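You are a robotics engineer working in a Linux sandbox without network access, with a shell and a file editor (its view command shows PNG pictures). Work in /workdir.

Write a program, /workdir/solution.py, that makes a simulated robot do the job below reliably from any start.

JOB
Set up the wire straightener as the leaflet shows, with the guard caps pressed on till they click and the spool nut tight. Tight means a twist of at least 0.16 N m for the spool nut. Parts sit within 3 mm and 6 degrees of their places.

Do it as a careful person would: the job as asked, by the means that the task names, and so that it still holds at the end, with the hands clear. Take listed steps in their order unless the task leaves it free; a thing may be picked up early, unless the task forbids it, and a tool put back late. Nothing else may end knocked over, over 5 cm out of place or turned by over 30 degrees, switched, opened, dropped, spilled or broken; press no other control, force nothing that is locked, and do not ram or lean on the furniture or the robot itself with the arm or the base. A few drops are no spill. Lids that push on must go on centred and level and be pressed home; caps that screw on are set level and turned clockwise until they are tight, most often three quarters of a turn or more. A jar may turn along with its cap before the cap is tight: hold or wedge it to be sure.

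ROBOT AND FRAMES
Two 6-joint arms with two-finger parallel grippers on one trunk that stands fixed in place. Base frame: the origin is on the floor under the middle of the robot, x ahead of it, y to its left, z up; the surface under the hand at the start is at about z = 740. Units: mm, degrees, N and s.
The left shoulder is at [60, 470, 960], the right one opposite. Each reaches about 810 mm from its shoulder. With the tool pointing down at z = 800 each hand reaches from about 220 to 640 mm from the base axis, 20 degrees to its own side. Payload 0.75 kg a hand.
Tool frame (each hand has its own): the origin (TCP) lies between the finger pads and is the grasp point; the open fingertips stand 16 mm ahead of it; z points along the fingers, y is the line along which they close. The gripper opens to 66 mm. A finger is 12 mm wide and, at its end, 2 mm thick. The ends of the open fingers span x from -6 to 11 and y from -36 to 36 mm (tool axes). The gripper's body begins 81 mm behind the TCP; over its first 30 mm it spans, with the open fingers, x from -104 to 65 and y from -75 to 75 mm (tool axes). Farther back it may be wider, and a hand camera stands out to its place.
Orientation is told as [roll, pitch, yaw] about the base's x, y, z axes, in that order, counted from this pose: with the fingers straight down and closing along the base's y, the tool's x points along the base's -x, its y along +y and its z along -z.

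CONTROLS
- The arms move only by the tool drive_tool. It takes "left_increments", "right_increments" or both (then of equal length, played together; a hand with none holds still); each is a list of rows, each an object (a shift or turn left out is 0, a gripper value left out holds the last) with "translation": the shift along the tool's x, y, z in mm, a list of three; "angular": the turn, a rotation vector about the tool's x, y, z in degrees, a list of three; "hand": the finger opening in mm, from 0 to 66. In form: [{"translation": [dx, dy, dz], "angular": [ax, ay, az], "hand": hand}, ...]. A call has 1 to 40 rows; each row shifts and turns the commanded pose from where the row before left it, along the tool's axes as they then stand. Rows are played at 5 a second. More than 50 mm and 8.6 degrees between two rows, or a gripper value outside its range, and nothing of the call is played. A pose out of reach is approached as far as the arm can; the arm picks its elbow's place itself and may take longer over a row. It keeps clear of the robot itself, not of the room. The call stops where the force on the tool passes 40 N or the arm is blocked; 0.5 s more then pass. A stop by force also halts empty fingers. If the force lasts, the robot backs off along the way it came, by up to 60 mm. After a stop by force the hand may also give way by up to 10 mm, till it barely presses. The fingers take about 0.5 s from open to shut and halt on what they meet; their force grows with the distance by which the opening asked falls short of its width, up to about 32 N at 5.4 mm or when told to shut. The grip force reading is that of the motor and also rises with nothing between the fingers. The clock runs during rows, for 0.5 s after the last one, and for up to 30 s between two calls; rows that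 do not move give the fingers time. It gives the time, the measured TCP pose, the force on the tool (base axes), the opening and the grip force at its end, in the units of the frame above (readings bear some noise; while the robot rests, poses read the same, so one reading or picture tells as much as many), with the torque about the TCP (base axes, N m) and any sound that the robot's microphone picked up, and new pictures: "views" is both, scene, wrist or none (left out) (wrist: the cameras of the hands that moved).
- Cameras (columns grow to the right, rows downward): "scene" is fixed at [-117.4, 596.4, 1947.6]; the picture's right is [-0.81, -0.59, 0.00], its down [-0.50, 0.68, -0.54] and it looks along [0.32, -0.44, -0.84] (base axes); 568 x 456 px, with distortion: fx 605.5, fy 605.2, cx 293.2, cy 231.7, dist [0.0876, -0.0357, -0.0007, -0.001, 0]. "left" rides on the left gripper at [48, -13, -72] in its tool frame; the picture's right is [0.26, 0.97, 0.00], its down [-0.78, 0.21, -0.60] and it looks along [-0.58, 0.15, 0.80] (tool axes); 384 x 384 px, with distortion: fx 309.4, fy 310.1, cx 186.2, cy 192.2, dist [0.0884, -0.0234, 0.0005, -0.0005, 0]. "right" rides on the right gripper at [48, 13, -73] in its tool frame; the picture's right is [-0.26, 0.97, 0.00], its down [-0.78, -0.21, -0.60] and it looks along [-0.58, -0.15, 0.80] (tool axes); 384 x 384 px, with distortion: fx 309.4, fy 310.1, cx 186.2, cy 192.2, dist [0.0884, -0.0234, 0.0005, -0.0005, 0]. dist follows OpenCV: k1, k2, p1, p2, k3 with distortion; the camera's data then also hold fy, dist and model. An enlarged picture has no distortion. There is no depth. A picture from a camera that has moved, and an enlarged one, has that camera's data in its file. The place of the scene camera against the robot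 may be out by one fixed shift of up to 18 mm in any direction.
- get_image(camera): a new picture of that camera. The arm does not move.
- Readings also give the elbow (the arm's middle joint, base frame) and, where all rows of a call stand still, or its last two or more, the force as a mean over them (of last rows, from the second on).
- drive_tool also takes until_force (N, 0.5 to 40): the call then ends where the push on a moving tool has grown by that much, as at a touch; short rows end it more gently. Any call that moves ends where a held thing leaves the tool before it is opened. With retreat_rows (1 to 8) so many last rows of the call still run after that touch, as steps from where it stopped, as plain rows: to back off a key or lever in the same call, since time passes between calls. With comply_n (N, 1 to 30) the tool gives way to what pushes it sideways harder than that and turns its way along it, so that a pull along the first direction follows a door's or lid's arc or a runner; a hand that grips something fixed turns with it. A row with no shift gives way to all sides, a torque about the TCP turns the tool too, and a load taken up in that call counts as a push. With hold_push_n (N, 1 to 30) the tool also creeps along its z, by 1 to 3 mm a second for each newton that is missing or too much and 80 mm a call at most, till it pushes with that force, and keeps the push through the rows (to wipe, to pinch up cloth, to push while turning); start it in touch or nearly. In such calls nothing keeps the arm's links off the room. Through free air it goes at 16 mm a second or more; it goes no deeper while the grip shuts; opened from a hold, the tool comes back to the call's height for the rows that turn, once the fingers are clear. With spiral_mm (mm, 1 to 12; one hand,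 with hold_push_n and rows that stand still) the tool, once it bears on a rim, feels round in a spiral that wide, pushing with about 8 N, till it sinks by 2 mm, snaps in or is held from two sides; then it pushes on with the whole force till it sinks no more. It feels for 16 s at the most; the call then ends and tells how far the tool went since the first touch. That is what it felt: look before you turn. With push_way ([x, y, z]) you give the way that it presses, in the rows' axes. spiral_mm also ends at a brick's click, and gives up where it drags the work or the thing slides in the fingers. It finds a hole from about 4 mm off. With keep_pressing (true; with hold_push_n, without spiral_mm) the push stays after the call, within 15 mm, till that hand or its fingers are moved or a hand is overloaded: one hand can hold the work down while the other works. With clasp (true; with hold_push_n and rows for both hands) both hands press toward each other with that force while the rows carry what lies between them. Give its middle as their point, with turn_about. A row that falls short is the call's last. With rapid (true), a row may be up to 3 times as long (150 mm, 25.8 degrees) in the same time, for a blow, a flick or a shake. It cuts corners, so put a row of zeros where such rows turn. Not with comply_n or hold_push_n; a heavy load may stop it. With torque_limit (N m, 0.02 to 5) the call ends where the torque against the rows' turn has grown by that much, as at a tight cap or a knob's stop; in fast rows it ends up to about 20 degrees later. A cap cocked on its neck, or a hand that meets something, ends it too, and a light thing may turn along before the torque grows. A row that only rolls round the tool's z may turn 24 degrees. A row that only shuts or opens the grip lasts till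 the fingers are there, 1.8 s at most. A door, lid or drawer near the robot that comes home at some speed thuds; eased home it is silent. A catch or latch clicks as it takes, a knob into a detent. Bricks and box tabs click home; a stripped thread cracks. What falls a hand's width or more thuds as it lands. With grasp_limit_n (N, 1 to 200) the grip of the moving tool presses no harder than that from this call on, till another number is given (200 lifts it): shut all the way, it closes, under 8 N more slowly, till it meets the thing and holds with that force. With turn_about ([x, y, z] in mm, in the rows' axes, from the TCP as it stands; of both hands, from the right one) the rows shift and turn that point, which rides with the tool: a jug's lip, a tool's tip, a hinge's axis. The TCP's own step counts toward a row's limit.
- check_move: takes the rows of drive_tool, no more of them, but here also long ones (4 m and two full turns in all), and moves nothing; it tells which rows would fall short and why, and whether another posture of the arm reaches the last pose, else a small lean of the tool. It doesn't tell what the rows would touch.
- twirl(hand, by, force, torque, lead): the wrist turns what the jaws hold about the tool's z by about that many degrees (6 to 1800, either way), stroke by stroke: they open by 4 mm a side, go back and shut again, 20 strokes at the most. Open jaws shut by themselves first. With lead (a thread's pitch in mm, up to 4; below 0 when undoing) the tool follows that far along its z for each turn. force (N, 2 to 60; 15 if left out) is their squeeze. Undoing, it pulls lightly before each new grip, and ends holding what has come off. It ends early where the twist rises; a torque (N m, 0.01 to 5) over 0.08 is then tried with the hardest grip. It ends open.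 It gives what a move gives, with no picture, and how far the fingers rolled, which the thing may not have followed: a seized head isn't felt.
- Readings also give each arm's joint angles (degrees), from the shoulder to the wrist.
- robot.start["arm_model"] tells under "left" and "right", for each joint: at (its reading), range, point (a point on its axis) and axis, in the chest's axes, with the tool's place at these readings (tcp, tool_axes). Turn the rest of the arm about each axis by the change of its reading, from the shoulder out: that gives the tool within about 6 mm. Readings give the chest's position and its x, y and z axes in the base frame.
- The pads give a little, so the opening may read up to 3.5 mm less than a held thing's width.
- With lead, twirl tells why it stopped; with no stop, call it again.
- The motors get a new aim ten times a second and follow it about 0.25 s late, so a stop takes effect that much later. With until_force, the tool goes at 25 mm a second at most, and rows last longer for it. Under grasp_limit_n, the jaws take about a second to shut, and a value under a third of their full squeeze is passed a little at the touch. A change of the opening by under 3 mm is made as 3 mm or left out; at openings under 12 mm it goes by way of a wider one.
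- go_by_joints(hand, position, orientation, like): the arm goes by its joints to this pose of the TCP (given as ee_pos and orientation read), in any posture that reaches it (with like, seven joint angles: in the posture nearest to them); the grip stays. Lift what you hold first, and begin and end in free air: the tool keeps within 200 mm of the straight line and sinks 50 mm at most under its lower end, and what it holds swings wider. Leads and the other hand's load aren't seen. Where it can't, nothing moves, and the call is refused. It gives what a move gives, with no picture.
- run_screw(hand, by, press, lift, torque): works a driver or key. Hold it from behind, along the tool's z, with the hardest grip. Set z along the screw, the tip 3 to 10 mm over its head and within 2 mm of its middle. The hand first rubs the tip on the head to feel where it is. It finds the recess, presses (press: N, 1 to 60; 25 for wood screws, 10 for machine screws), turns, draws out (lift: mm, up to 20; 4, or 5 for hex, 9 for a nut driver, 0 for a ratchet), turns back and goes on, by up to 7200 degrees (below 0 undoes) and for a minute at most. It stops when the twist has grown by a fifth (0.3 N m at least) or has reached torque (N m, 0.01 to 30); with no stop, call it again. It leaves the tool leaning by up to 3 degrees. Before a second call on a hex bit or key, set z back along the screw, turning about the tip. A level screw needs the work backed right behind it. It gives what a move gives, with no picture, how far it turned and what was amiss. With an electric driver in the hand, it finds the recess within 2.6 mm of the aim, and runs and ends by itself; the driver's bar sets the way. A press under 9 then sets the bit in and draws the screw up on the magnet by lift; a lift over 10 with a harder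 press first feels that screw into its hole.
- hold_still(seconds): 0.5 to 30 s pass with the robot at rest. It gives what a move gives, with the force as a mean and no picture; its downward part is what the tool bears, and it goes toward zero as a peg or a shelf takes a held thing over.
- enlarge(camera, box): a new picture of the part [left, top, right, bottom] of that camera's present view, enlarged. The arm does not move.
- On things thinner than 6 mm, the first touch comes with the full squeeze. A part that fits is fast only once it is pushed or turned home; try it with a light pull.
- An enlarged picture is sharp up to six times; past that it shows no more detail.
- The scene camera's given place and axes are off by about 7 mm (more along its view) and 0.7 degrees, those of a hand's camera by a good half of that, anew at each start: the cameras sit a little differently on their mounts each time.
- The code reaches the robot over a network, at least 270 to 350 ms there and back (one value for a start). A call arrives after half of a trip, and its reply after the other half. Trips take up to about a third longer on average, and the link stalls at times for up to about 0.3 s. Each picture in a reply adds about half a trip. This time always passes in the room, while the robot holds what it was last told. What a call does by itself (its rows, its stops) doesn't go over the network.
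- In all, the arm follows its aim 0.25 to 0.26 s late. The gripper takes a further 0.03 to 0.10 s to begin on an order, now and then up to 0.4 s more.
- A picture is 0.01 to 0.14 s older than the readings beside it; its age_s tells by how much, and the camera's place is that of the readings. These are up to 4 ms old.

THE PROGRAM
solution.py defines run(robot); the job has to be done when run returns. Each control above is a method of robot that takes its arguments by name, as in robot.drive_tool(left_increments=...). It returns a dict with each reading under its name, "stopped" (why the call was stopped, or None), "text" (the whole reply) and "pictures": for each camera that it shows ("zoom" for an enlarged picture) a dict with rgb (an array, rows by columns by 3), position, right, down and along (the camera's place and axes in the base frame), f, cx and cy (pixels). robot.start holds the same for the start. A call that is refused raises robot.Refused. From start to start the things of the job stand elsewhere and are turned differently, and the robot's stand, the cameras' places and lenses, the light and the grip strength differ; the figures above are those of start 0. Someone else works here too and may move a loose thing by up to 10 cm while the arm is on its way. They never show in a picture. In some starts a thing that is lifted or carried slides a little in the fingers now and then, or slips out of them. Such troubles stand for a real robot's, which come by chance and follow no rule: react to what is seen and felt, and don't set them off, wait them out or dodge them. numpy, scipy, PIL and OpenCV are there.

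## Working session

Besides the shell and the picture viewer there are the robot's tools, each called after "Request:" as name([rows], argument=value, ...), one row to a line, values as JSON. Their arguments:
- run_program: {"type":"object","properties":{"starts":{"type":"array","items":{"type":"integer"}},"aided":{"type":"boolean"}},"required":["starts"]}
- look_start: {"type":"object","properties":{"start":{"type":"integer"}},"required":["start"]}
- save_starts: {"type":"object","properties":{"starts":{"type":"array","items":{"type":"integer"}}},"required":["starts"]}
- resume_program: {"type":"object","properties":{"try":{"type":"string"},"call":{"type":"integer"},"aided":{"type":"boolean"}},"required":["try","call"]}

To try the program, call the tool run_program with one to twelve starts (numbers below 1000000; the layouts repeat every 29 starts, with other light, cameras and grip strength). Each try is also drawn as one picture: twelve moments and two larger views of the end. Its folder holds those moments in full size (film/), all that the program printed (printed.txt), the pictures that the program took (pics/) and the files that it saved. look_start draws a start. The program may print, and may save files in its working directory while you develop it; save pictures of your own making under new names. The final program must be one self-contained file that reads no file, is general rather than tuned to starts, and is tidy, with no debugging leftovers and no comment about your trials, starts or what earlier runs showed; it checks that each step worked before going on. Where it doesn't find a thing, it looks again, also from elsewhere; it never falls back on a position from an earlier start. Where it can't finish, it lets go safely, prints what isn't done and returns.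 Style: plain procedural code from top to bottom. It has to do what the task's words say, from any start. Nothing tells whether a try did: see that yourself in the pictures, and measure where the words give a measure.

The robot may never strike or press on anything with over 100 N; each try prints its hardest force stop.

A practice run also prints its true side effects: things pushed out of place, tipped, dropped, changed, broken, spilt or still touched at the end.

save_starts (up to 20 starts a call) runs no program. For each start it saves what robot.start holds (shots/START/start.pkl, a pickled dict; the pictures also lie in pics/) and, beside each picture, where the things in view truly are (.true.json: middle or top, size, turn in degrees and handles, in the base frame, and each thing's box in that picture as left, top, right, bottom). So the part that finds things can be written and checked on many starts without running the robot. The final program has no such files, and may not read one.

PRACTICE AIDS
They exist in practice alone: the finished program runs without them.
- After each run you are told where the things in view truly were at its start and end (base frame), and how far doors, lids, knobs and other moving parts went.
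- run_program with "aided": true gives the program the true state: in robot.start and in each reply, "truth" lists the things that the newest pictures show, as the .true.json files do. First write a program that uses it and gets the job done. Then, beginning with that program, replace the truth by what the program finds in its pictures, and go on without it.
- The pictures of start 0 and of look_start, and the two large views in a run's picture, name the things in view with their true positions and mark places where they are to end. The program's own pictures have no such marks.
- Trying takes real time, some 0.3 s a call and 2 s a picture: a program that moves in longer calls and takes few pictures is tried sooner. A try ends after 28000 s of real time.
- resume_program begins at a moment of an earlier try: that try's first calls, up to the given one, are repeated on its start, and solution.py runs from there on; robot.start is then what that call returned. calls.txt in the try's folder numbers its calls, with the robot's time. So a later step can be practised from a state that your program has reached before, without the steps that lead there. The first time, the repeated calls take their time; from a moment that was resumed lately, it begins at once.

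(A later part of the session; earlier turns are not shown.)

```bash
cd /workdir; cat src/h_act.py
```

```text
# ---------------------------------------------------------------- taking, carrying and placing

PITCH = 1.25
TIGHT = 0.3


def raised(pose, height):
    return shift(0, 0, height) @ pose


def off(arm, goal):
    """Where the fingers are, counted from a goal."""
    return tool_pose(arm)[:3, 3] - goal[:3, 3]


def close_up(arm, part):
    return snap(arm, middle(part), SIZES[part["kind"]][0] * 1.2 + 14)


def examine(arm, part):
    """Reads a loose part's pose from close by. Tells whether it is still about where it was."""
    kind, pic = part["kind"], close_up(arm, part)
    found = read_part(kind, pic, [part["pose"]] + (guesses(kind, {"place": middle(part)}) if kind in LATHES else []))
    trace("examine", pic["id"], kind, "%.2f" % found["worth"], np.round(middle(found) - middle(part), 1), round(slant(found["pose"]) / DEG), "gap %.1f" % floor_gap(kind, found["pose"]))
    if found["worth"] > LIKELY - 0.12:
        part.update(found)
    return found["worth"] > LIKELY - 0.12


def approach(part, seat, failures):
    """Brings a hand over a part and plans its carry from what is seen there. Gives the plan, or None."""
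    doubt = SCENE["dice"].random(2 * len(holds(part["kind"])[0])) * min(failures, 3)
    for look in range(3):
        move = plan(part, seat, doubt)
        if move is None:
            trace("NO PLAN")
            return None
        arm, over = take_turn(move["arm"]), raised(part["pose"] @ move["grip"], 36 if part["kind"] == "spool" else 28)
        step = gap(tool_pose(arm), over)
        if look and np.linalg.norm(step[:3]) < 16 and np.linalg.norm(step[3:]) < 20 * DEG:
            break
        travel(arm, over, 66)
        if not examine(arm, part):
            return None
    trace("plan", arm["hand"], "%.1f" % move["cost"], "tilt %.0f > %.0f" % tuple(180 - slant(p) / DEG for p in (over, move["pose"] @ move["put"])), "lift", move["lift"], "seat" if move["seat"] is not None else np.round(move["pose"][:3, 3]))
    return move


def take(arm, part, move):
    """Closes the fingers on a part and lifts it, noting its pose in the tool's frame. Tells whether it is held."""
    grip, opening = part["pose"] @ move["grip"], move["width"] + 2 * FINGER_GAP
    tips = carry(grip, finger_corners(opening, 1, 16.3))[:, 2].min()
    clear = raised(grip, np.clip(carry(part["pose"], part_points(part["kind"]))[:, 2].max() + 4 - tips, 4, 24))
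    straight(arm, clear, opening=opening)
    settle(arm, clear, (1.5, 3), 3)
    straight(arm, grip, pace=6, free=False)
    settle(arm, grip, (1.5, 1.3), 2)
    trace("take", np.round(off(arm, grip), 1), end=" ")
    move["held"] = inv(tool_pose(arm)) @ part["pose"]
    move["held"][1, 3] = inv(move["grip"])[1, 3]
    set_fingers(arm, 0, 2)
    trace("width %.1f" % (arm["width"] - move["width"]))
    if not holding(arm, move):
        let_go(arm, opening)
        return False
    straight(arm, raised(grip, 30), pace=8, free=False)
    return holding(arm, move)


def holding(arm, move):
    return -3.8 < arm["width"] - move["width"] < 1.5


def let_go(arm, opening, rise=28):
    set_fingers(arm, opening, 2)
    straight(arm, raised(tool_pose(arm), rise), pace=8, free=False)


def see_held(arm, part, move):
    """Looks where the held part is in the fingers, as it may have slid. Tells whether it was seen there."""
    tool, model = tool_pose(arm), part_model(part["kind"])
    part["pose"] = tool @ move["held"]
    pic = close_up(arm, part)
    found = fit([(pic, model)], part["pose"], [1, 1, 1, 0.03, 0.03, 0.03], pic["f"] / 80)
    for twist in (0, -10, 10, -25, 25) if found["score"] < 0.68 else ():
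        start = seek(pic, model, tool @ shift(PAD, 0, 10) @ spin(1, twist * DEG) @ shift(-PAD, 0, -10) @ move["held"], pic["f"] / 12)
        other = fit([(pic, model)], start, [3, 3, 3, 0.1, 0.1, 0.1], 12)
        found = other if other["score"] > found["score"] + 0.03 else found
    trace("held", pic["id"], "%.2f" % found["score"], np.round((inv(tool) @ found["pose"] - move["held"])[:3, 3], 1), np.round(move["held"][:3, :3] @ gap(part["pose"], found["pose"])[3:] / DEG, 1))
    if found["score"] > 0.5:
        part["pose"], move["held"] = found["pose"], inv(tool) @ found["pose"]
    return found["score"] > 0.5


def move_base(pose):
    """Notes a new pose of the base, and of all that is on it."""
    SCENE["base"] = pose
    for part in SCENE["parts"]:
        if part["seat"] is not None:
            part["pose"] = pose @ part["seat"]


def check_base(arm, carried=None):
    """Fits the base anew from where the hand is. Tells whether nothing in the picture speaks against its noted pose."""
    pic, base = snap(arm), SCENE["base"]
    if carried:
        cover(pic, carry(carried["pose"], part_points(carried["kind"])), 3)
    found = fit([(pic, base_edges)], base, [2, 2, 1, 0.005, 0.005, 0.015], 8, levelled(base))
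    if found["score"] < 0.62:
        other = see_base(pic)
        found = other if other["score"] > 0.66 and other["count"] > 80 else found
    trace("base", pic["id"], "%.2f %.0f" % (found["score"], found["count"]), np.round(gap(SCENE["base"], found["pose"]) / np.r_[1, 1, 1, DEG, DEG, DEG], 1))
    if found["score"] > 0.58 and found["count"] > 45 and abs(found["pose"][2, 3] - PLATE) < 4.5:
        move_base(found["pose"])
    return found["score"] > 0.5 or found["count"] == 0


def locate_base(arm, carried=None):
    """Makes sure where the base is, looking from higher up if need be. Tells whether it was found."""
    if check_base(arm, carried):
        return True
    back, found = tool_pose(arm), find_base(arm)
    if found:
        move_base(levelled(found["pose"]))
    travel(arm, raised(back, 40))
    return found is not None


def work_down(arm, goal, entry, lift):
    """Lowers a held part over its peg or into its slot, feeling round where it sticks. Tells whether it got down."""
    ready = raised(goal, entry + 3)
    straight(arm, ready, pace=6)
    settle(arm, ready, (0.9, 1.5), 3)
    trace("ready", np.round(off(arm, ready), 1))
    lead = np.zeros(3)
    for radius in (0, 0, 0.8, 1.5, 2.2, 1.2, 3):
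        angles = np.linspace(0, 2 * np.pi, 12 if radius else 3)
        lead[2] = min(off(arm, goal)[2], entry) - 0.5
        poses = frame(pos=lead + radius * np.c_[np.cos(angles), np.sin(angles), 0 * angles]) @ goal
        reply = follow(arm, tool_angles(arm, poses), free=False, push=np.minimum(np.arange(len(poses)) * 1.5, 3))
        trace("feel", radius, np.round(off(arm, raised(goal, entry)), 1), arm["force"])
        if lift + 1.5 < off(arm, goal)[2] < entry - 3:
            reply = straight(arm, raised(goal, lift), pace=5, free=False)
            trace("down", np.round(off(arm, raised(goal, lift)), 1), arm["force"])
        if off(arm, goal)[2] < lift + 2 or reply["stopped"]:
            break
        lead[:2] = np.clip(lead[:2] - 0.7 * (off(arm, goal)[:2] - (radius, 0)) / (1 + radius / 2), -3.5, 3.5)
    return off(arm, goal)[2] < lift + 2 and np.linalg.norm(off(arm, goal)[:2]) < 4


def press_home(arm, goal):
    """Pushes a held cap down, harder and harder, until it is heard to snap on. Tells whether it was."""
    SCENE["sounds"], last = [], False
    for push in (8, 12, 16, 20, 25):
        reply = follow(arm, tool_angles(arm, np.array([goal] * 3)), free=False, push=push - np.array([3, 0, 0]))
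        miss = off(arm, goal)
        trace("press", push, np.round(miss, 1), arm["force"], reply.get("heard"))
        if last or reply["stopped"] or np.linalg.norm(miss[:2]) > 4.5 or miss[2] < -5:
            break
        last = snapped()
    follow(arm, [arm["q"]], free=False, push=4)
    return snapped()


def snapped():
    """Whether the last sound was that of a cap going on, not coming off."""
    return SCENE["sounds"][-1:] in (["snap"], ["click"])


def put_on(arm, part, move):
    """Carries a held part to its seat and lets it go there. Tells whether it went on."""
    kind, seat = part["kind"], move["seat"]
    entry, turned = ENTRY[kind][0], seat @ move["put"] @ inv(move["grip"])
    tries = 0
    for _ in range(5):
        goal = SCENE["base"] @ turned @ inv(move["held"])
        if tries == 2 or not workable(arm, part, raised(goal, move["lift"])):
            return False
        if not travel(arm, raised(goal, entry + 15)) or not holding(arm, move) or not see_held(arm, part, move) or not locate_base(arm, part):
            return False
        goal = SCENE["base"] @ turned @ inv(move["held"])
        if np.linalg.norm(off(arm, raised(goal, entry + 15))) > 10 or not workable(arm, part, raised(goal, move["lift"])):
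            continue
        if work_down(arm, goal, entry, move["lift"]) and (kind != "cap" or press_home(arm, goal)):
            let_go(arm, move["width"] + 2 * FINGER_GAP)
            part.update(seat=seat, pose=SCENE["base"] @ seat)
            return True
        straight(arm, raised(tool_pose(arm), entry + 15 - off(arm, goal)[2]), pace=6, free=False)
        tries += 1
    return False


def workable(arm, part, pose):
    """Whether the hand can go to a pose that differs a little from the planned one."""
    q = tool_angles(arm, pose)
    fine = (q > JOINT_LOW - 5 * DEG).all() and (q < JOINT_HIGH + 2 * DEG).all() and headroom(pose[None], arm["width"], obstacles(part))[0] > -2.5
    if not fine: trace("UNWORKABLE", np.round(q / DEG), headroom(pose[None], arm["width"], obstacles(part)))
    return fine


def set_down(arm, part, move, poses):
    """Carries a held part to the first of these poses on the table that the hand gets to, and lets it go there."""
    for pose in poses:
        goal = pose @ inv(move["held"])
        if travel(arm, raised(goal, 20)) or not holding(arm, move):
            break
        SCENE["spots"] = SCENE["spots"][np.linalg.norm(SCENE["spots"] - pose[:3, 3], axis=1) > 50]
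    if holding(arm, move):
        see_held(arm, part, move)
        goal = raised(goal, -floor_gap(part["kind"], goal @ move["held"]))
        straight(arm, raised(goal, 5), pace=6)
        straight(arm, raised(goal, -1.5), pace=3, free=False)
        trace("set down", np.round(off(arm, goal), 1))
    part["pose"] = tool_pose(arm) @ move["held"]
    let_go(arm, move["width"] + 2 * FINGER_GAP)


def put_aside(arm, part, move):
    """Sets a held part down on the handiest free spot, the way up that it would have on its seat."""
    kind = part["kind"]
    options = [inv(move["held"])[None], np.array([move["width"]]), np.zeros(1)]
    poses = [resting(kind, flat_pose(0, 0, 0, heading(move["pose"][:, 0]) + yaw * DEG), spot) for spot in free_spots(part) for yaw in (0, -45, 45)]
    costs, turns = np.hstack([grip_costs(arm, part, pose, 30, options) for pose in poses])
    best = np.argmin(costs)
    trace("put aside", costs[best])
    set_down(arm, part, move, [poses[best] @ symmetries(kind)[int(turns[best])]] * int(np.isfinite(costs[best])) + [move["from"]])


def height_on_seat(arm, part, heights):
    """Looks how far above its seat a part is, starting from these heights; None where it is not on its peg."""
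    set_fingers(arm, 66)
    seated = SCENE["base"] @ part["seat"]
    pic, model = snap(arm, carry(seated, UP * (np.mean(heights) + 16 * (part["kind"] == "guide"))), SIZES[part["kind"]][0] * 1.2 + 14), part_model(part["kind"])
    fits = [fit([(pic, model)], raised(seated, height), [0.7, 0.7, 3, 0.03, 0.03, 0.02], pic["f"] / 50) for height in heights]
    found = max(fits, key=lambda one: one["score"])
    step = gap(seated, found["pose"])
    trace("placed", pic["id"], "%.2f" % found["score"], np.round(step / np.r_[1, 1, 1, DEG, DEG, DEG], 1))
    part["pose"] = found["pose"] if found["score"] > 0.5 else part["pose"]
    return step[2] if found["score"] > 0.5 and np.linalg.norm(step[:2]) < 4 else None


def in_place(arm, part):
    """Checks that a part that was let go has come to sit on its seat. The nut need only be on its thread."""
    if part["kind"] == "cap":
        return snapped()
    set_fingers(arm, 66)
    check_base(arm)
    height = height_on_seat(arm, part, (5, 10) if part["kind"] == "nut" else (0, 5, 10))
    return height is not None and height < (13 if part["kind"] == "nut" else 2.8)


def install(kind, seat):
    """Brings a part of this kind onto a seat, by way of the table if need be. Gives the part, or None."""
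    last = SCENE["boards"][kind in ("guard", "brass roller", "nylon roller")][:3, 3]
    part, failures = None, 0
    for _ in range(12):
        if not any(part is known for known in SCENE["parts"]):
            part = search(kind, last)
        if part is None or failures > 6:
            return None
        last, move = middle(part), approach(part, seat, failures)
        if move is None:
            forget([part])
            failures += 1
            continue
        arm, move["from"] = move["arm"], grounded(part)
        if not take(arm, part, move):
            failures += 1
        elif move["seat"] is None:
            set_down(arm, part, move, [move["pose"] @ move["put"] @ inv(move["grip"]), move["from"]])
        elif not put_on(arm, part, move):
            failures += 1
            if arm["width"] > 3:
                put_aside(arm, part, move)
            else:
                last = np.r_[tool_pose(arm)[:2, 3], BOARD]
                forget([part])
        elif not in_place(arm, part):
            failures += 1
            part["seat"] = None
        elif np.allclose(move["seat"], seat):
            return part
    return None


# ---------------------------------------------------------------- the nut

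def stroke_poses(arm, nut):
    """The tool's poses, in the base's frame from the nut's middle, for the longest clockwise stroke with little tilt."""
    best, most = None, 0
    for tilt in range(0, 49, 4):
        poses = shift(0, 0, 3) @ hand_pose(outward(arm, middle(nut)) + np.arange(126, -127, -6) * DEG, tilt * DEG) @ shift(-PAD, 0, 4.5 - 16.3)
        seated = shift(*carry(SCENE["base"], nut["seat"][:3, 3])) @ poses
        good = reachable(arm, seated) & reachable(arm, raised(seated, 25)) & (headroom(seated, 39, obstacles(nut)) > 0.5)
        ends = np.flatnonzero(np.diff(np.r_[0, good, 0])).reshape(-1, 2)
        for first, last in ends:
            if (last - first - 6) / (1 + (tilt / 25) ** 2) > most:
                best, most = poses[first:last], (last - first - 6) / (1 + (tilt / 25) ** 2)
    return most, best


def tighten(nut):
    """Turns the nut down in strokes until it sits on the spool and resists with more than enough twist."""
    choices = [stroke_poses(arm, nut) for arm in ARMS.values()]
    arm, (worth, poses) = max(zip(ARMS.values(), choices), key=lambda choice: choice[1][0])
    if worth == 0:
        return False
    take_turn(arm)
    sweep = 6 * (len(poses) - 1)
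    trace("strokes", arm["hand"], sweep, "tilt", round(180 - slant(poses[0]) / DEG))
    height, tight, drags = 10, False, []
    for _ in range(16):
        travel(arm, shift(*middle(nut)) @ raised(poses[len(poses) // 2], 24), 66)
        check_base(arm)
        height = height_on_seat(arm, nut, (height - 1.5, height + 1.5))
        if height is None or tight:
            return tight and height is not None and height < 4.5
        centre = middle(nut)
        travel(arm, shift(*centre) @ raised(poses[0], 18), 39)
        for stroke in range(int(np.ceil(np.clip(height / PITCH / 2, 1.3, 2) * 360 / sweep))):
            path = shift(*centre) @ poses
            if stroke:
                follow(arm, tool_angles(arm, path[::-1]), free=False)
            else:
                straight(arm, path[0], pace=6, free=False)
            settle(arm, path[0], (1.5, 1.5), 2)
            tight, stopped = turn_nut(arm, path, drags)
            set_fingers(arm, 39, 2)
            sunk = 0.85 * PITCH * sweep / 360 * (height > 1)
            height, centre = height - sunk, centre - sunk * UP
            if tight or stopped:
                break
        straight(arm, raised(tool_pose(arm), 22), pace=8, free=False)
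    return False


def turn_nut(arm, path, drags):
    """One stroke. Tells whether the nut held out against a twist that counts as tight, and whether the stroke was cut short.
    The twist is counted from the drags, which are what the joints' friction showed while the nut ran freely."""
    set_fingers(arm, 0, 2)
    if not -4 < arm["width"] - SIZES["nut"][3] < 1.5:
        trace("NUT MISSED", arm["width"])
        return False, True
    twists = []
    for angle in (3, 5.5, 8):
        reply = follow(arm, [tool_angles(arm, nudge(path[0], gap(path[0], path[1]) * angle / 6))], free=False, push=1)
        twists.append(reply[arm["hand"] + "_ft_torque"][2])
        if twists[-1] - (np.median(drags) if drags else 0.3) > TIGHT:
            trace("tight", twists, drags)
            return True, True
    drags.append(twists[-1])
    reply = follow(arm, tool_angles(arm, path[2:]), free=False, push=1, torque_limit=0.16)
    trace("stroke", np.round(twists, 2), arm["width"], np.round(off(arm, path[-1]), 1), reply.get("heard"))
    return False, bool(reply["stopped"])


STEPS = ([("brass roller", shift(x, y, 21.8)) for x, y in BACK_PINS] + [("nylon roller", shift(x, y, 21.8)) for x, y in FRONT_PINS]
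         + [("guard", shift(32, 0, 35.2))] + [("cap", shift(x, y, 46.2)) for x, y in POSTS]
         + [(kind, shift(*SPINDLE, z)) for kind, z in (("ring", 5), ("spool", 27), ("nut", 52))])
```

```bash
cd /workdir; cat src/i_base.py src/x_main.py src/y_dev.py; cat dev/sm.py
```

```text
# ---------------------------------------------------------------- drawing the base within reach

HANDLES = np.array([(*SPINDLE, 24), (*POSTS[1], 24)])


def reach_cost(base):
    """How hard the seats are to reach with the base at this pose. The guides can only be held in two planes."""
    seats = carry(base, [(x, y, 0) for x, y in SLOTS + POSTS + [SPINDLE]])
    far = np.min([np.linalg.norm((seats - arm["shoulder"])[:, :2], axis=1) for arm in ARMS.values()], 0)
    cost = (np.maximum(0, far - 600) ** 2).sum() / 50 ** 2
    grips = symmetries("guide")[:, None] @ holds("guide")[0]
    for x, y in SLOTS:
        poses = base @ shift(x, y, 0) @ grips
        poses = poses[poses[..., 2, 2] < -0.64]
        elbow = max(np.where(reachable(arm, poses), tool_angles(arm, poses)[:, 2], 0).max() for arm in ARMS.values())
        cost += max(0, (66 - elbow / DEG) / 10) ** 2
    return cost


def base_room(base):
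    """The least distance between the base's outline at this pose and the things round it."""
    outline = carry(base, np.vstack(box_edges(0, 0, 0, 160, 45, ANY, 10))[:, :3])
    things = floors()[:2] + SCENE["fixtures"] + [part_block(part) for part in SCENE["parts"] if part["seat"] is None]
    return min(level_gap(outline, things).min(), outline[:, 0].min() - min(board[0, 3] for board in SCENE["boards"]) + 245)


def better_place():
    """A pose of the base, under 5 cm and 30 degrees off, in which its seats are much easier to reach; or None."""
    base = SCENE["base"]
    best, least, room = None, reach_cost(base) - 2.5, min(12, base_room(base) - 1)
    for distance in (20, 42) if least > 0 else ():
        for way in np.arange(0, 360, 22.5) * DEG:
            for yaw in np.arange(-24, 25, 8) * DEG:
                step = np.array([distance * np.cos(way), distance * np.sin(way), 0, 0, 0, yaw])
                if all(base_room(nudge(base, step * part)) > room for part in (1, 0.6, 0.3)):
                    cost = reach_cost(nudge(base, step)) + (distance / 60) ** 2 + (yaw / (30 * DEG)) ** 2
                    best, least = (nudge(base, step), cost) if cost < least else (best, least)
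    trace("better place", round(reach_cost(base), 1), best is not None and (round(least, 1), np.round(gap(base, best) / np.r_[1, 1, 1, DEG, DEG, DEG])))
    return best


def drag_base(handle, step):
    """Takes the base by a post or by the spindle and slides that along the table. Tells whether it got hold."""
    peg, options = {"kind": "cap", "pose": shift(*carry(SCENE["base"], handle))}, holds("cap")
    choices = []
    for arm in ARMS.values():
        costs, turns = grip_costs(arm, peg, peg["pose"], 40, options)
        grips = peg["pose"] @ symmetries("cap")[turns] @ options[0]
        costs[~reachable(arm, shift(*step) @ grips)] = np.inf
        choices.append((costs.min(), arm, grips[np.argmin(costs)]))
    cost, arm, grip = min(choices, key=lambda choice: choice[0])
    trace("drag", arm["hand"], handle, step, cost, round(180 - slant(grip) / DEG))
    if np.isinf(cost) or not travel(take_turn(arm), raised(grip, 45), 26):
        return False
    settle(arm, raised(grip, 45), (1.5, 3), 2)
    straight(arm, grip, pace=6, free=False)
    set_fingers(arm, 0, 2)
    held, goal, lead = arm["width"] > 6, shift(*step) @ grip, np.zeros(3)
    for _ in range(3 * held):
        reply = straight(arm, shift(*lead) @ goal, pace=5, free=False)
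        trace("dragged", np.round(off(arm, goal), 1), arm["force"], arm["width"])
        if reply["stopped"] or np.linalg.norm(off(arm, goal)) < 3:
            break
        lead = np.clip(lead - off(arm, goal) * (1, 1, 0), -15, 15)
    straight(arm, tool_pose(arm), free=False)
    let_go(arm, 26, 45)
    found = find_base(arm)
    if found:
        move_base(levelled(found["pose"]))
    return held and found is not None


def draw_base_near():
    """Slides the base a little where some of its seats are at the edge of the arms' reach."""
    target = better_place()
    for _ in range(4 * (target is not None)):
        steps = carry(target, HANDLES) - carry(SCENE["base"], HANDLES)
        worst = np.argmax(np.linalg.norm(steps, axis=1))
        if np.linalg.norm(steps[worst]) < 10 or not drag_base(HANDLES[worst], steps[worst] * (1, 1, 0)):
            break


def assemble(robot):
    """Does the job step by step. Gives what is not done, or None."""
    wake(robot)
    if not learn_arms():
        return "the base was not found, so nothing is set up"
    if not survey():
        return "the boards with the parts were not found, so nothing is set up"
    draw_base_near()
    slots = sorted((shift(x, y, 0) for x, y in SLOTS), key=lambda slot: -np.linalg.norm((SCENE["base"] @ slot)[:3, 3] - ARMS["left"]["shoulder"]))
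    for kind, seat in [("guide", slot) for slot in slots] + STEPS:
        trace("=====", kind, seat[:3, 3])
        part = install(kind, seat)
        if part is None:
            trace("FAILED", kind)
            continue
    return None if part and tighten(part) else "the spool nut is not tight"


def run(robot):
    undone = assemble(robot)
    for arm in ARMS.values():
        park(arm)
    trace("END", undone)


# ---- DEV
import pickle, time, traceback, os
LOG = []
_tf = open("trace.txt", "w") if __name__ != "sol" else __import__("sys").stdout
def trace(*a, end="\n"):
    print("[%d %.0f]" % (len(LOG), _clock[0]), *a, file=_tf, flush=True, end=end)
_clock = [0]
_call = call
TRUTH = {}
def call(control, **options):
    reply = _call(control, **options)
    _clock[0] = reply.get("clock", _clock[0])
    if "truth" in reply: TRUTH["now"] = reply["truth"]
    LOG.append((control, options, {k: v for k, v in reply.items() if k != "pictures"},
                {h: {k: np.copy(a[k]) for k in ("q", "sag", "sense", "offset", "bend", "command") if k in a} for h, a in ARMS.items()}))
    if reply.get("stopped"): trace("STOPPED", control, reply["stopped"][:90])
    if "out of reach" in reply["text"]: trace("SHORT", reply["text"].split("out of reach")[1][38:130].split("\n")[0])
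    if reply.get("heard"): trace("HEARD", reply["heard"])
    return reply
_snap = snap
PICS = []
def snap(arm, *a, **k):
    pic = _snap(arm, *a, **k)
    pic["id"] = len(PICS)
    PICS.append({"call": len(LOG), "hand": arm["hand"], "rgb": np.uint8(np.clip(pic["rgb"], 0, 255)), "f": pic["f"], "c": pic["c"], "camera": pic["camera"], "tool": tool_pose(arm),
                 "width": arm["width"], "base": SCENE["base"], "fits": [], "truth": TRUTH.get("now"), "free": pic["free"]})
    return pic
_fit = fit
def fit(views, *a, **k):
    r = _fit(views, *a, **k)
    for pic, model in views:
        if "id" in pic:
            seen = inv(pic["camera"]) @ r["pose"]
            keep, uv, _ = view_edges(pic, seen, model(inv(seen)[:3, 3]))
            PICS[pic["id"]]["fits"].append((r["score"], r["pose"], np.float32(uv[keep])))
    return r
_run = run
def run(robot):
    np.set_printoptions(precision=2, suppress=True, linewidth=200)
    t = time.time()
    try:
        _run(robot)
    except Exception:
        traceback.print_exc(file=_tf); print(traceback.format_exc()[-300:])
    finally:
        for p in PICS: p["free"] = np.packbits(p["free"])
        pickle.dump({"log": LOG, "pics": PICS, "arms": ARMS, "scene": {k: v for k, v in SCENE.items() if k != "robot"}}, open("log.pkl", "wb"))
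        trace("real", round(time.time() - t))
import sys,glob,re
for f in sorted(glob.glob('/workdir/runs/%s_*/trace.txt'%sys.argv[1])):
    out=[];cur=None
    for l in open(f):
        m=re.match(r'\[(\d+) (\d+)\] (.*)',l)
        if not m: out.append(l.strip()[:100]); continue
        t=m[3]
        if t.startswith('====='): out.append('|'+t.split()[1][:4]+'@'+m[1]+':')
        elif t.startswith('plan'): out.append(t.split()[1][0]+('%.0f'%float(t.split()[2]))+('' if 'seat' in t else '~'))
        elif t.startswith('feel') and not t.startswith('feel 0 '): out.append('w')
        elif t.startswith(('NO PLAN','FAILED','STOPPED','SHORT','UNWORK','put aside','NUT','END','HEARD pop','HEARD thud','drag ','tight','strokes','real','better')) or t.startswith('HEARD') and 'snap' not in t:
            out.append('<'+(t[:22] if not t.startswith('STOPPED') else 'STOP '+re.sub(r'.*\): the ','',t)[:10])+'>')
        elif t.startswith('held') and float(t.split()[2])<.66: out.append('h'+t.split()[1]+':'+t.split()[2])
        elif t.startswith('placed') and float(t.split()[2])<.6: out.append('p'+t.split()[1]+':'+t.split()[2])
        elif t.startswith('examine') and float(re.search(r' (-?\d\.\d\d) ',t)[1])<.85: out.append('e'+t.split()[1]+':'+re.search(r' (-?\d\.\d\d) ',t)[1])
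        elif t.startswith('base') and float(t.split()[2])<.58: out.append('b'+t.split()[1]+':'+t.split()[2])
        elif t.startswith('spot') and int(m[1])>60: out.append('S')
    s=' '.join(out); s=re.sub(r'(w )+',lambda m:'w%d '%(len(m[0])//2),s); s=re.sub(r'(<[^>]*> )\1+',lambda m:m[1][:-1]+'x%d '%(len(m[0])//len(m[1])),s)
    print(f.split('/')[3][4:],s)
```

```bash
cd /workdir; python dev/sm.py 017; cat tmp/t6.py; for s in 50 37 56; do echo == $s; sed -n '/strokes/,$p' runs/017_start$s/trace.txt | cut -c1-150 | head -60; done
```

```text
start32 <better place 15.8 (np.> <drag right [104 -18  2> <STOP held thing> S <drag right [104 -18  2> <STOP held thing> S <drag right [104 -18  2> <STOP held thing> S <drag right [104 -18  2> S |guid@139: l17 r9 w5 |guid@184: l6 h65:0.65 |bras@203: e69:0.26 r10 |bras@229: r10 |bras@250: r10 w1 |nylo@277: r10 |nylo@298: r9 |guar@317: <NO PLAN>x7 <FAILED guard> |cap@338: l9 |cap@357: l16~ r8 |ring@395: l7 |spoo@416: l9 |nut@436: l6 <strokes left 252 tilt > <STOP torque gre> <STOP held thing> <STOP torque gre>x7 <STOP held thing> <STOP torque gre>x3 <END the spool nut is n> <real 2236>
start35 <better place 1.3 False> |guid@91: l34~ e51:0.84 r17 h52:0.62 w5 h54:0.55 |guid@142: l7 w2 |bras@167: r22~ r12 |bras@202: e70:0.22 r8 w1 |bras@224: r7 |nylo@251: r9 |nylo@269: r9 |guar@293: r14 |cap@319: e101:0.79 l11 w2 |cap@344: l12 w1 |ring@364: l9 |spoo@386: l5 w1 |nut@407: l9 <strokes left 120 tilt > <tight [0.61] [0.11, 0.> <END None> <real 2055>
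start37 <better place 0.0 False> |guid@89: l15 r8 w1 |guid@134: l6 |bras@155: r7 |bras@177: r7 w2 |bras@199: r13 |nylo@221: r8 |nylo@241: r9 |guar@260: r6 |cap@280: l30~ l16 |cap@311: l12 <STOP force on t>x2 <put aside 3.0794957798> <SHORT w1 1 (row1 1: the > <SHORT w1 2 (row1 2: the > <SHORT w1 4 (row1 4: the > r7 |ring@382: l7 w3 |spoo@414: l5 |nut@441: l5 <strokes left 252 tilt > <STOP torque gre>x14 <END the spool nut is n> <real 2547>
start38 <better place 5.1 (np.f> <drag right [104 -18  2> S <drag right [-125    0 > <STOP held thing> S <drag right [-125    0 > <STOP held thing> S <drag right [-125    0 > <STOP held thing> S |guid@145: l17 h56:0.63 r9 w4 |guid@197: l7 |bras@217: r12 |bras@239: r7 w2 |bras@264: r7 |nylo@287: r8 |nylo@306: r8 |guar@326: r6 |cap@347: l8 <put aside 1.5746654354> l8 |cap@387: l14~ r7 |ring@419: l8 w2 |spoo@448: l5 w1 |nut@472: l6 w1 <strokes left 252 tilt > <STOP torque gre> <tight [0.41] [0.13, 0.> <END None> <real 2051>
start46 <better place 66.7 (np.> <drag left [104 -18  24> |guid@91: <NO PLAN>x7 <FAILED guide> |guid@103: l12 w2 |bras@127: r11 |bras@150: r12 w2 |bras@175: r14 w1 |nylo@202: r12 |nylo@224: r16 w2 |guar@249: <NO PLAN>x7 <FAILED guard> |cap@270: l30~ l18 |cap@304: l32~ r19 |ring@341: l12 |spoo@365: e117:0.43 l7 |nut@393: l7 <strokes right 252 tilt> <STOP torque gre> <tight [0.33, 0.52] [0.> <END None> <real 1892>
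start50 <better place 0.0 False> |guid@90: l16 r9 w10 <put aside 2.0869793715> r7 |guid@173: l6 |bras@194: e69:0.56 r6 |bras@219: r6 |bras@237: r6 |nylo@258: r8 w2 |nylo@281: r7 |guar@304: r6 |cap@323: l7 w1 |cap@347: e105:0.80 l10 w4 |ring@391: l8 w2 |spoo@416: l5 w1 |nut@438: l6 <strokes left 252 tilt > <STOP torque gre> <tight [0.42] [0.0, -0.> <END None> <real 1959>
start52 <better place 0.3 False> |guid@89: l15 h48:0.57 r7 |guid@129: l7 h58:0.58 |bras@149: r13 w2 |bras@176: r7 |bras@194: r9 h73:0.63 w2 |nylo@217: r16 |nylo@242: r9 |guar@261: r9 w1 |cap@284: l22 h93:0.59 <UNWORKABLE [-32.  68. > <put aside inf> l11 w1 |cap@325: l14~ r7 |ring@364: l8 |spoo@384: l6 |nut@405: l7 w5 <strokes left 252 tilt > <STOP torque gre>x14 <END the spool nut is n> <real 2549>
start56 <better place 4.5 (np.f> <drag left [-125    0  > S <drag left [104 -18  24> S <drag left [-125    0  > S <drag left [-125    0  > S |guid@142: l6 w2 |guid@168: l6 |bras@188: r10 |bras@211: e71:0.33 r9 <STOP held thing> r8 w2 |bras@253: r7 |nylo@274: r11 |nylo@298: r10 |guar@316: r8 b100:0.49 S S S <put aside inf> r9 |cap@377: l28~ l14 w1 |cap@415: e121:0.77 l8 |ring@434: l10 |spoo@457: l6 w1 |nut@483: l6 <strokes left 108 tilt > b139:0.00 b141:0.00 b143:0.00 b145:0.00 <STOP torque gre> b147:0.00 <STOP torque gre>x3 b153:0.00 <STOP torque gre> b155:0.00 <STOP torque gre> b157:0.00 <STOP torque gre> b159:0.00 <STOP held thing> b161:0.37 p162:0.28 <END the spool nut is n> <real 2572>
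from ol import *
D=load(sys.argv[1])
for n in map(int,sys.argv[2:]):
    c,o,r,a=D['log'][n-1]
    h=[k for k in o if 'increments' in k]; h=h[0].split('_')[0] if h else o.get('hand',o.get('camera'))
    print(n,c,len(o.get(h+'_increments',[])),{k:v for k,v in o.items() if 'incr' not in k},r['clock'],r.get(h+'_ee_pos'),r.get(h+'_orientation'),r.get(h+'_wrist_force'),r.get(h+'_ft_torque'),r.get(h+'_gripper_width'),r['stopped'],[l[:200] for l in r['text'].split('\n') if not __import__('re').match(r'(left_|right_|chest|clock|left joints|right joints)',l)])
== 50
[465 823] strokes left 252 tilt 0
[467 825] base 129 0.92 116 [-0.1  0.1  0.2 -0.2 -0.1  0.2]
[469 827] placed 130 0.77 [-0.5 -0.8  9.7  0.9 -0.1  0. ]
[477 852] stroke [ 0.09 -0.02  0.  ] 26.2 [ 0.4 -0.5 -1.9] None
[487 883] stroke [-0.03  0.16 -0.01] 27.9 [-0.8 -0.7 -0.5] None
[497 913] stroke [0.05 0.05 0.02] 25.8 [-2.2 -0.8 -0.9] None
[501 921] base 131 0.91 111 [ 0.4 -0.2  0.2  0.  -0.1  0. ]
[503 922] placed 132 0.77 [-0.8 -0.7  7.3  0.7 -0.1 -0. ]
[511 944] stroke [ 0.05 -0.06  0.07] 27.9 [-0.7 -0.9 -1.5] None
[520 974] stroke [-0.08 -0.03  0.08] 25.8 [-1.9 -0.8 -2. ] None
[530 1001] stroke [0.15 0.13 0.11] 27.9 [-0.6 -0.5 -1.8] None
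[534 1009] base 133 0.91 111 [-0.6  0.4 -0.2  0.1  0.1  0. ]
[536 1010] placed 134 0.80 [-0.5 -1.1  4.6  0.9 -0.2  0. ]
[544 1036] stroke [ 0.    0.02 -0.04] 25.8 [-0.5 -0.5 -1.4] None
[553 1062] stroke [-0.04  0.11  0.11] 27.9 [-1.4 -0.7 -1.7] None
[563 1087] STOPPED drive_tool stopped in row 29 (left hand): the torque grew by the amount asked; the commanded pose is 
[563 1087] stroke [-0.05 -0.03  0.1 ] 26.2 [ 2.3 -5.1 -1.1] None
[569 1094] base 135 0.91 106 [ 0.2  0.   0.  -0.  -0.   0.1]
[571 1096] placed 136 0.83 [-0.6 -0.8  2.2  0.2  0.7  0. ]
[575 1106] tight [0.42] [0.0, -0.01, 0.02, 0.07, 0.08, 0.11, -0.04, 0.11, 0.1]
[579 1114] base 137 0.92 110 [-0.4  0.4  0.4 -0.   0.   0.1]
[581 1115] placed 138 0.83 [-0.2 -1.2  1.7  0.1  0.3 -0. ]
[583 1120] END None
[583 1120] real 1959
== 37
[464 868] strokes left 252 tilt 0
[466 871] base 127 0.91 150 [ 0.8  0.2  0.6  0.  -0.2  0.1]
[468 872] placed 128 0.77 [-0.9 -0.2 10.5 -0.   0.   0. ]
[476 894] stroke [0.09 0.   0.08] 27.5 [-0.7 -0.9 -0.4] None
[485 925] stroke [0.09 0.12 0.01] 25.9 [-1.4 -0.9  0.4] None
[495 953] stroke [-0.02  0.1   0.07] 27.8 [-1.6 -1.2  0.3] None
[499 961] base 129 0.87 147 [-1.3 -1.4 -0.5 -0.1  0.1 -0.2]
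[501 963] placed 130 0.77 [-0.1  0.2  8.2  0.3 -0.1 -0. ]
[509 988] stroke [0.04 0.   0.01] 25.9 [ 0.5 -1.  -0.8] None
[518 1015] stroke [0.08 0.09 0.1 ] 27.8 [ 0.6 -1.3  0. ] None
[527 1043] stroke [0.   0.05 0.06] 25.9 [-0.  -1.5 -0.1] None
[531 1051] base 131 0.86 151 [ 0.8  0.5  0.1 -0.  -0.1  0. ]
[533 1053] placed 132 0.78 [-0.6 -0.3  5.7  0.1 -0.1  0. ]
[541 1077] stroke [ 0.12 -0.01  0.01] 27.8 [ 0.2 -1.  -1.3] None
[550 1103] stroke [0.1  0.07 0.1 ] 25.9 [-1.1 -0.9 -0.3] None
[559 1129] STOPPED drive_tool stopped in row 27 (left hand): the torque grew by the amount asked; the commanded pose is 
[559 1129] stroke [0.01 0.07 0.06] 27.8 [ 3.6 -3.2  0.5] None
[565 1136] base 133 0.89 147 [ 0.6  0.5  0.9  0.1 -0.1  0.2]
[567 1137] placed 134 0.84 [-1.3 -0.5  2.5 -0.2  1.4  0. ]
[575 1153] STOPPED drive_tool stopped in row 4 (left hand): the torque grew by the amount asked; the commanded pose is n
[575 1153] stroke [0.06 0.15 0.17] 26.2 [ 6.2  3.9 -0.1] None
[581 1163] base 135 0.82 133 [-0.6 -0.2 -0.5 -0.1  0.1 -0.1]
[583 1164] placed 136 0.84 [-0.8 -0.8  2.9 -0.2  1.3 -0. ]
[590 1178] STOPPED drive_tool stopped in row 5 (left hand): the torque grew by the amount asked; the commanded pose is n
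[590 1178] stroke [0.23 0.17 0.09] 26.2 [ 6.4  4.2 -1. ] None
[596 1188] base 137 0.82 134 [ 0.1 -0.4 -0.3  0.   0.  -0. ]
[598 1190] placed 138 0.83 [-1.  -0.2  3.1 -0.2  1.3 -0. ]
[605 1204] STOPPED drive_tool stopped in row 5 (left hand): the torque grew by the amount asked; the commanded pose is n
[605 1204] stroke [0.25 0.19 0.  ] 26.2 [ 7.9  6.8 -0.5] None
[611 1214] base 139 0.82 134 [ 0.   0.1  0.7 -0.  -0.1  0. ]
[613 1215] placed 140 0.84 [-1.2 -0.4  2.5 -0.4  1.2 -0. ]
[620 1229] STOPPED drive_tool stopped in row 5 (left hand): the torque grew by the amount asked; the commanded pose is n
[620 1229] stroke [0.28 0.14 0.14] 25.9 [ 8.7  7.2 -0.7] None
[626 1239] base 141 0.83 137 [-0.5 -0.3 -0.8 -0.   0.1  0. ]
[628 1241] placed 142 0.84 [-0.9 -0.   3.  -0.1  1.1  0. ]
[635 1255] STOPPED drive_tool stopped in row 4 (left hand): the torque grew by the amount asked; the commanded pose is n
[635 1255] stroke [0.27 0.07 0.12] 25.9 [ 7.2  5.7 -0.6] None
[641 1265] base 143 0.81 132 [ 0.1 -0.1 -0.1 -0.  -0.   0. ]
[643 1266] placed 144 0.84 [-0.9 -0.3  3.2 -0.5  1.  -0. ]
[651 1281] STOPPED drive_tool stopped in row 4 (left hand): the torque grew by the amount asked; the commanded pose is n
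[651 1281] stroke [ 0.26  0.24 -0.1 ] 25.9 [ 7.7  6.3 -0.3] None
[657 1291] base 145 0.81 135 [ 0.6 -0.1  0.5 -0.  -0.  -0. ]
[659 1292] placed 146 0.84 [-1.4 -0.2  2.6 -0.2  1.1  0. ]
[666 1306] STOPPED drive_tool stopped in row 5 (left hand): the torque grew by the amount asked; the commanded pose is n
[666 1306] stroke [0.25 0.1  0.04] 25.9 [6.1 4.1 0. ] None
[672 1316] base 147 0.83 134 [-0.5  0.5 -0.3  0.   0.   0.1]
[674 1318] placed 148 0.83 [-0.8 -0.5  3.3 -0.4  1.1  0. ]
[681 1332] STOPPED drive_tool stopped in row 5 (left hand): the torque grew by the amount asked; the commanded pose is n
[681 1332] stroke [0.28 0.21 0.01] 25.9 [ 8.4  7.3 -0.9] None
[687 1342] base 149 0.86 137 [-0.2  0.  -0.1  0.  -0.   0.1]
[689 1343] placed 150 0.84 [-0.8 -0.3  3.3 -0.2  1.5 -0. ]
[696 1357] STOPPED drive_tool stopped in row 4 (left hand): the torque grew by the amount asked; the commanded pose is n
[696 1357] stroke [ 0.15  0.21 -0.01] 25.9 [ 6.7  5.9 -0.8] None
[702 1367] base 151 0.84 136 [-0.1 -0.2  0.1 -0.   0.   0.1]
[704 1368] placed 152 0.82 [-1.  -0.3  3.3 -0.5  1.2  0. ]
[712 1383] STOPPED drive_tool stopped in row 5 (left hand): the torque grew by the amount asked; the commanded pose is n
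[712 1383] stroke [0.28 0.14 0.18] 26.2 [8.  6.2 0.4] None
[718 1393] base 153 0.86 141 [ 0.2 -0.1 -0.1  0.1 -0.   0. ]
[720 1395] placed 154 0.83 [-1.  -0.3  3.3 -0.5  1.1 -0. ]
[727 1409] STOPPED drive_tool stopped in row 4 (left hand): the torque grew by the amount asked; the commanded pose is n
== 56
[504 954] strokes left 108 tilt 24
[506 958] base 139 0.00 0 [-0.   0.   0.9 -0.1 -0.1  0. ]
[508 959] placed 140 0.78 [-0.5  0.   8.6 -1.   0.   0. ]
[517 976] stroke [0.07 0.12 0.12] 26.0 [-0.2  0.4 -0.7] None
[526 994] stroke [0.19 0.1  0.1 ] 27.9 [-0.3  0.1 -1.5] None
[533 1010] stroke [0.11 0.09 0.14] 26.0 [-0.3 -0.4  1.3] None
[540 1026] stroke [0.17 0.13 0.15] 27.9 [-0.2 -1.1 -0.6] None
[547 1042] stroke [0.15 0.11 0.12] 26.0 [ 0.  -1.8  0.6] None
[554 1057] stroke [0.13 0.14 0.06] 27.9 [-0.1 -0.4 -0.2] None
[561 1072] stroke [0.11 0.1  0.14] 26.0 [-0.2 -1.5  0.4] None
[565 1080] base 141 0.00 0 [-0.   0.   0.9 -0.1 -0.1  0. ]
[567 1081] placed 142 0.74 [-0.2 -0.4  6.5 -1.1 -0.7 -0. ]
[576 1098] stroke [0.15 0.08 0.08] 27.7 [0.5 0.2 1.3] None
[583 1114] stroke [0.1  0.15 0.12] 26.0 [0.1 0.3 0.3] None
[591 1130] stroke [0.09 0.18 0.11] 27.9 [0.3 1.3 1.3] None
[598 1146] stroke [0.16 0.13 0.14] 26.0 [ 0.1 -1.   0.7] None
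[605 1162] stroke [0.16 0.13 0.1 ] 27.9 [ 0.1 -0.6  0.4] None
[612 1177] stroke [0.14 0.11 0.1 ] 26.0 [-0.4 -0.6  0.8] None
[619 1193] stroke [0.14 0.13 0.1 ] 27.9 [0.2 0.3 0.3] None
[623 1200] base 143 0.00 0 [-0.   0.   0.9 -0.1 -0.1  0. ]
[625 1202] placed 144 0.73 [-0.6 -0.8  3.5 -0.6 -0.7  0. ]
[633 1219] stroke [0.16 0.14 0.09] 26.0 [-0.2 -0.8  0.3] None
[642 1237] stroke [0.09 0.1  0.09] 26.0 [-0.   3.  -2.1] None
[651 1255] stroke [0.1  0.07 0.08] 28.0 [-0.   0.3 -1.7] None
[660 1274] stroke [0.14 0.11 0.11] 26.0 [-0.  -0.5  1.3] None
[669 1292] stroke [0.11 0.13 0.12] 27.9 [-0.1 -1.5  0.5] None
[673 1299] base 145 0.00 0 [-0.   0.   0.9 -0.1 -0.1  0. ]
[675 1300] placed 146 0.72 [-0.7 -0.6  1.1 -0.4 -0.5  0. ]
[684 1317] STOPPED drive_tool stopped in row 10 (left hand): the torque grew by the amount asked; the commanded pose is 
[684 1317] stroke [0.13 0.11 0.13] 26.3 [-2.9  0.3 -1.5] None
[690 1324] base 147 0.00 0 [-0.   0.   0.9 -0.1 -0.1  0. ]
[692 1326] placed 148 0.73 [-0.5 -0.9  1.5 -0.6 -1.   0. ]
[701 1341] STOPPED drive_tool stopped in row 3 (left hand): the torque grew by the amount asked; the commanded pose is n
[701 1341] stroke [0.02 0.03 0.25] 26.3 [-4.8 -3.  -0.9] None
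[707 1350] base 149 0.99 16 [-0.6  0.1  1.  -0.1 -0.1  0.1]
[709 1352] placed 150 0.75 [-0.6 -0.7  1.1 -0.7 -0.4  0. ]
[716 1364] STOPPED drive_tool stopped in row 3 (left hand): the torque grew by the amount asked; the commanded pose is n
[716 1364] stroke [-0.04  0.06  0.16] 26.2 [-6.1 -3.  -1.8] None
[722 1373] base 151 0.99 16 [-0.7  0.4  1.1 -0.1 -0.1  0. ]
[724 1375] placed 152 0.74 [-0.7 -0.7  1.3 -1.1 -0.2 -0. ]
[733 1390] STOPPED drive_tool stopped in row 3 (left hand): the torque grew by the amount asked; the commanded pose is n
[733 1390] stroke [0.04 0.04 0.26] 26.5 [-1.1 -2.1  0.4] None
[739 1399] base 153 0.00 0 [-0.   0.   0.9 -0.1 -0.1  0. ]
[741 1400] placed 154 0.73 [-0.9 -0.6  1.2 -0.7 -0.4  0. ]
[748 1412] STOPPED drive_tool stopped in row 3 (left hand): the torque grew by the amount asked; the commanded pose is n
[748 1412] stroke [0.02 0.04 0.29] 26.5 [-3.3 -2.4 -0.6] None
[754 1422] base 155 0.00 0 [-0.   0.   0.9 -0.1 -0.1  0. ]
[756 1423] placed 156 0.74 [-0.8 -0.4  1.3 -1.  -0.1 -0. ]
[765 1438] STOPPED drive_tool stopped in row 3 (left hand): the torque grew by the amount asked; the commanded pose is n
[765 1438] stroke [0.03 0.08 0.21] 26.3 [-0.2 -1.8  3. ] None
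[771 1447] base 157 0.00 0 [-0.   0.   0.9 -0.1 -0.1  0. ]
[773 1448] placed 158 0.72 [-0.4 -0.3  1.4 -1.1 -0.6  0. ]
[780 1461] STOPPED drive_tool stopped in row 3 (left hand): the torque grew by the amount asked; the commanded pose is n
[780 1461] stroke [0.02 0.03 0.01] 26.0 [-4.8 -2.4 -4.5] None
[786 1470] base 159 0.00 0 [-0.   0.   0.9 -0.1 -0.1  0. ]
[788 1472] placed 160 0.70 [-0.3 -1.1  1.8 -0.1 -1.6  0. ]
[795 1486] STOPPED drive_tool stopped in row 9 (left hand): the held thing left the tool; the commanded pose is now the 
[795 1486] stroke [-0.03  0.08  0.3 ] 0.0 [-7.6  4.7 -1.2] None
[801 1493] base 161 0.37 7 [-3.7 -0.5  1.4 -0.1  0.  -0.3]
[803 1495] placed 162 0.28 [-0.2  0.5  2.7 -0.7  0.2  0. ]
```

```bash
cd /workdir; ./py tmp/t6.py 017_start37 558 559 560 571 572 573 574 575 576 586 587 588 589 590 | cut -c1-330; ./py tmp/t6.py 017_start56 683 684 697 698 699 700 701 | cut -c1-330; grep -n -i "twirl" -r runs/*/calls.txt | head -3; ls runs; ls runs/017_start37
```

```text
558 drive_tool 1 {} 1120.7 [360.0, 114.6, 829.9] [-1.3, 1.0, 71.4] [-4.3, 5.1, 8.1] [0.24, 0.2, 0.06] 27.8 None ['stops so far: 2, the hardest at 40 N']
559 drive_tool 40 {'torque_limit': 0.16} 1128.6 [359.4, 107.5, 829.2] [0.4, -0.7, -79.0] [-4.2, 5.0, 0.6] [-0.28, -0.19, -0.2] 27.8 stopped in row 27 (left hand): the torque grew by the amount asked; the commanded pose is now the measured one ['stops so far: 2, the hardest at 40 N', 'stopped in row 27 (left hand): the torque gre
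560 drive_tool 2 {} 1130.0 [359.4, 107.5, 829.2] [0.4, -0.7, -77.7] [-1.7, 2.4, -1.5] [-0.22, -0.21, -0.07] 38.6 None ['stops so far: 2, the hardest at 40 N']
571 drive_tool 2 {} 1147.5 [359.5, 115.0, 827.7] [-0.9, 1.0, 79.0] [8.2, -9.9, -1.4] [0.18, 0.41, 0.01] 27.0 None ['stops so far: 2, the hardest at 40 N']
572 drive_tool 1 {} 1148.6 [359.8, 115.4, 827.6] [-1.1, 0.9, 75.9] [11.6, -13.3, -0.1] [0.22, 0.33, 0.06] 26.5 None ['stops so far: 2, the hardest at 40 N']
573 drive_tool 1 {} 1149.6 [360.0, 115.7, 827.6] [-1.3, 0.8, 74.2] [12.1, -14.7, 0.9] [0.24, 0.36, 0.15] 26.2 None ['stops so far: 2, the hardest at 40 N']
574 drive_tool 1 {} 1150.8 [360.2, 115.9, 827.6] [-1.3, 0.9, 72.8] [-2.4, 1.8, 0.2] [-0.19, -0.35, 0.17] 25.9 None ['stops so far: 2, the hardest at 40 N']
575 drive_tool 40 {'torque_limit': 0.16} 1152.7 [362.4, 116.5, 827.5] [-1.2, 0.9, 57.9] [-1.6, 2.2, 0.1] [-0.15, -0.2, -0.06] 26.2 stopped in row 4 (left hand): the torque grew by the amount asked; the commanded pose is now the measured one ['stops so far: 2, the hardest at 40 N', 'stopped in row 4 (left hand): the torque grew b
576 drive_tool 2 {} 1154.2 [362.3, 116.4, 827.5] [-1.2, 1.0, 58.3] [-2.0, 2.2, 0.4] [0.03, -0.09, -0.08] 39.2 None ['stops so far: 2, the hardest at 40 N']
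586 drive_tool 2 {} 1173.3 [359.4, 115.8, 827.5] [-0.9, 1.1, 79.3] [-1.5, 2.7, 6.3] [0.01, 0.34, 0.0] 27.8 None ['stops so far: 2, the hardest at 40 N']
587 drive_tool 1 {} 1174.3 [359.6, 115.8, 827.4] [-1.0, 1.1, 77.3] [-2.3, 2.0, 8.0] [0.2, 0.26, 0.23] 27.8 None ['stops so far: 2, the hardest at 40 N']
588 drive_tool 1 {} 1175.5 [359.7, 115.9, 827.4] [-1.2, 0.8, 74.6] [-1.5, 3.5, 5.8] [0.06, 0.11, 0.17] 27.5 None ['stops so far: 2, the hardest at 40 N']
589 drive_tool 1 {} 1176.7 [360.3, 115.5, 827.4] [-1.0, 1.0, 71.4] [-6.9, 8.3, 2.4] [-0.21, -0.21, 0.09] 27.3 None ['stops so far: 2, the hardest at 40 N']
590 drive_tool 40 {'torque_limit': 0.16} 1178.4 [362.3, 116.6, 826.8] [-1.1, 0.7, 59.7] [-0.1, 0.2, 1.8] [-0.11, -0.14, -0.21] 26.2 stopped in row 5 (left hand): the torque grew by the amount asked; the commanded pose is now the measured one ['stops so far: 2, the hardest at 40 N', 'stopped in row 5 (left hand): the torque grew 
683 drive_tool 1 {} 1313.5 [563.6, 110.3, 825.8] [-0.5, -23.7, 11.4] [19.5, -17.7, 0.0] [0.22, 0.09, 0.13] 26.9 None []
684 drive_tool 17 {'torque_limit': 0.16} 1316.7 [563.8, 113.2, 826.1] [-0.8, -23.9, -37.5] [4.9, -3.3, 2.8] [0.08, 0.35, 0.0] 26.3 stopped in row 10 (left hand): the torque grew by the amount asked; the commanded pose is now the measured one ['stopped in row 10 (left hand): the torque grew by the amount asked; the commanded pose
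697 drive_tool 2 {} 1336.0 [565.3, 110.4, 826.7] [-0.6, -23.8, 19.0] [18.7, -18.6, 0.3] [0.29, 0.12, 0.06] 27.2 None []
698 drive_tool 1 {} 1337.1 [564.2, 110.2, 826.8] [-0.5, -23.7, 15.6] [22.1, -19.7, 0.2] [0.31, 0.07, 0.02] 26.7 None []
699 drive_tool 1 {} 1338.1 [563.7, 110.2, 826.8] [-0.5, -23.6, 13.0] [20.6, -19.7, -0.5] [0.25, 0.05, 0.03] 26.5 None []
700 drive_tool 1 {} 1339.2 [563.5, 110.2, 826.7] [-0.9, -23.8, 11.8] [20.4, -17.9, 0.0] [0.25, 0.09, 0.25] 26.0 None []
701 drive_tool 17 {'torque_limit': 0.16} 1340.9 [561.5, 110.3, 826.9] [-2.1, -23.2, 8.1] [-12.8, 11.4, -0.5] [-0.21, -0.06, -0.05] 26.3 stopped in row 3 (left hand): the torque grew by the amount asked; the commanded pose is now the measured one ['stopped in row 3 (left hand): the torque grew by the amount asked; the commanded p
runs/012_start14/calls.txt:446:446 821.2 s twirl
002_start1
004_start3
005_start21
006_start28
007_start1
007_start17
007_start23
007_start25
007_start26
007_start8
008_start1
008_start21
008_start8
009_start0
009_start11
009_start17
009_start25
009_start3
009_start8
010_start19
010_start25
011_start17
011_start2
011_start23
011_start25
011_start6
011_start8
012_start14
012_start21
013_start14
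014_start14
015_start14
016_start13
016_start21
016_start25
016_start8
017_start32
017_start35
017_start37
017_start38
017_start46
017_start50
017_start52
017_start56
calls.txt
film
film.png
log.pkl
pics
printed.txt
solution.py
trace.txt
```

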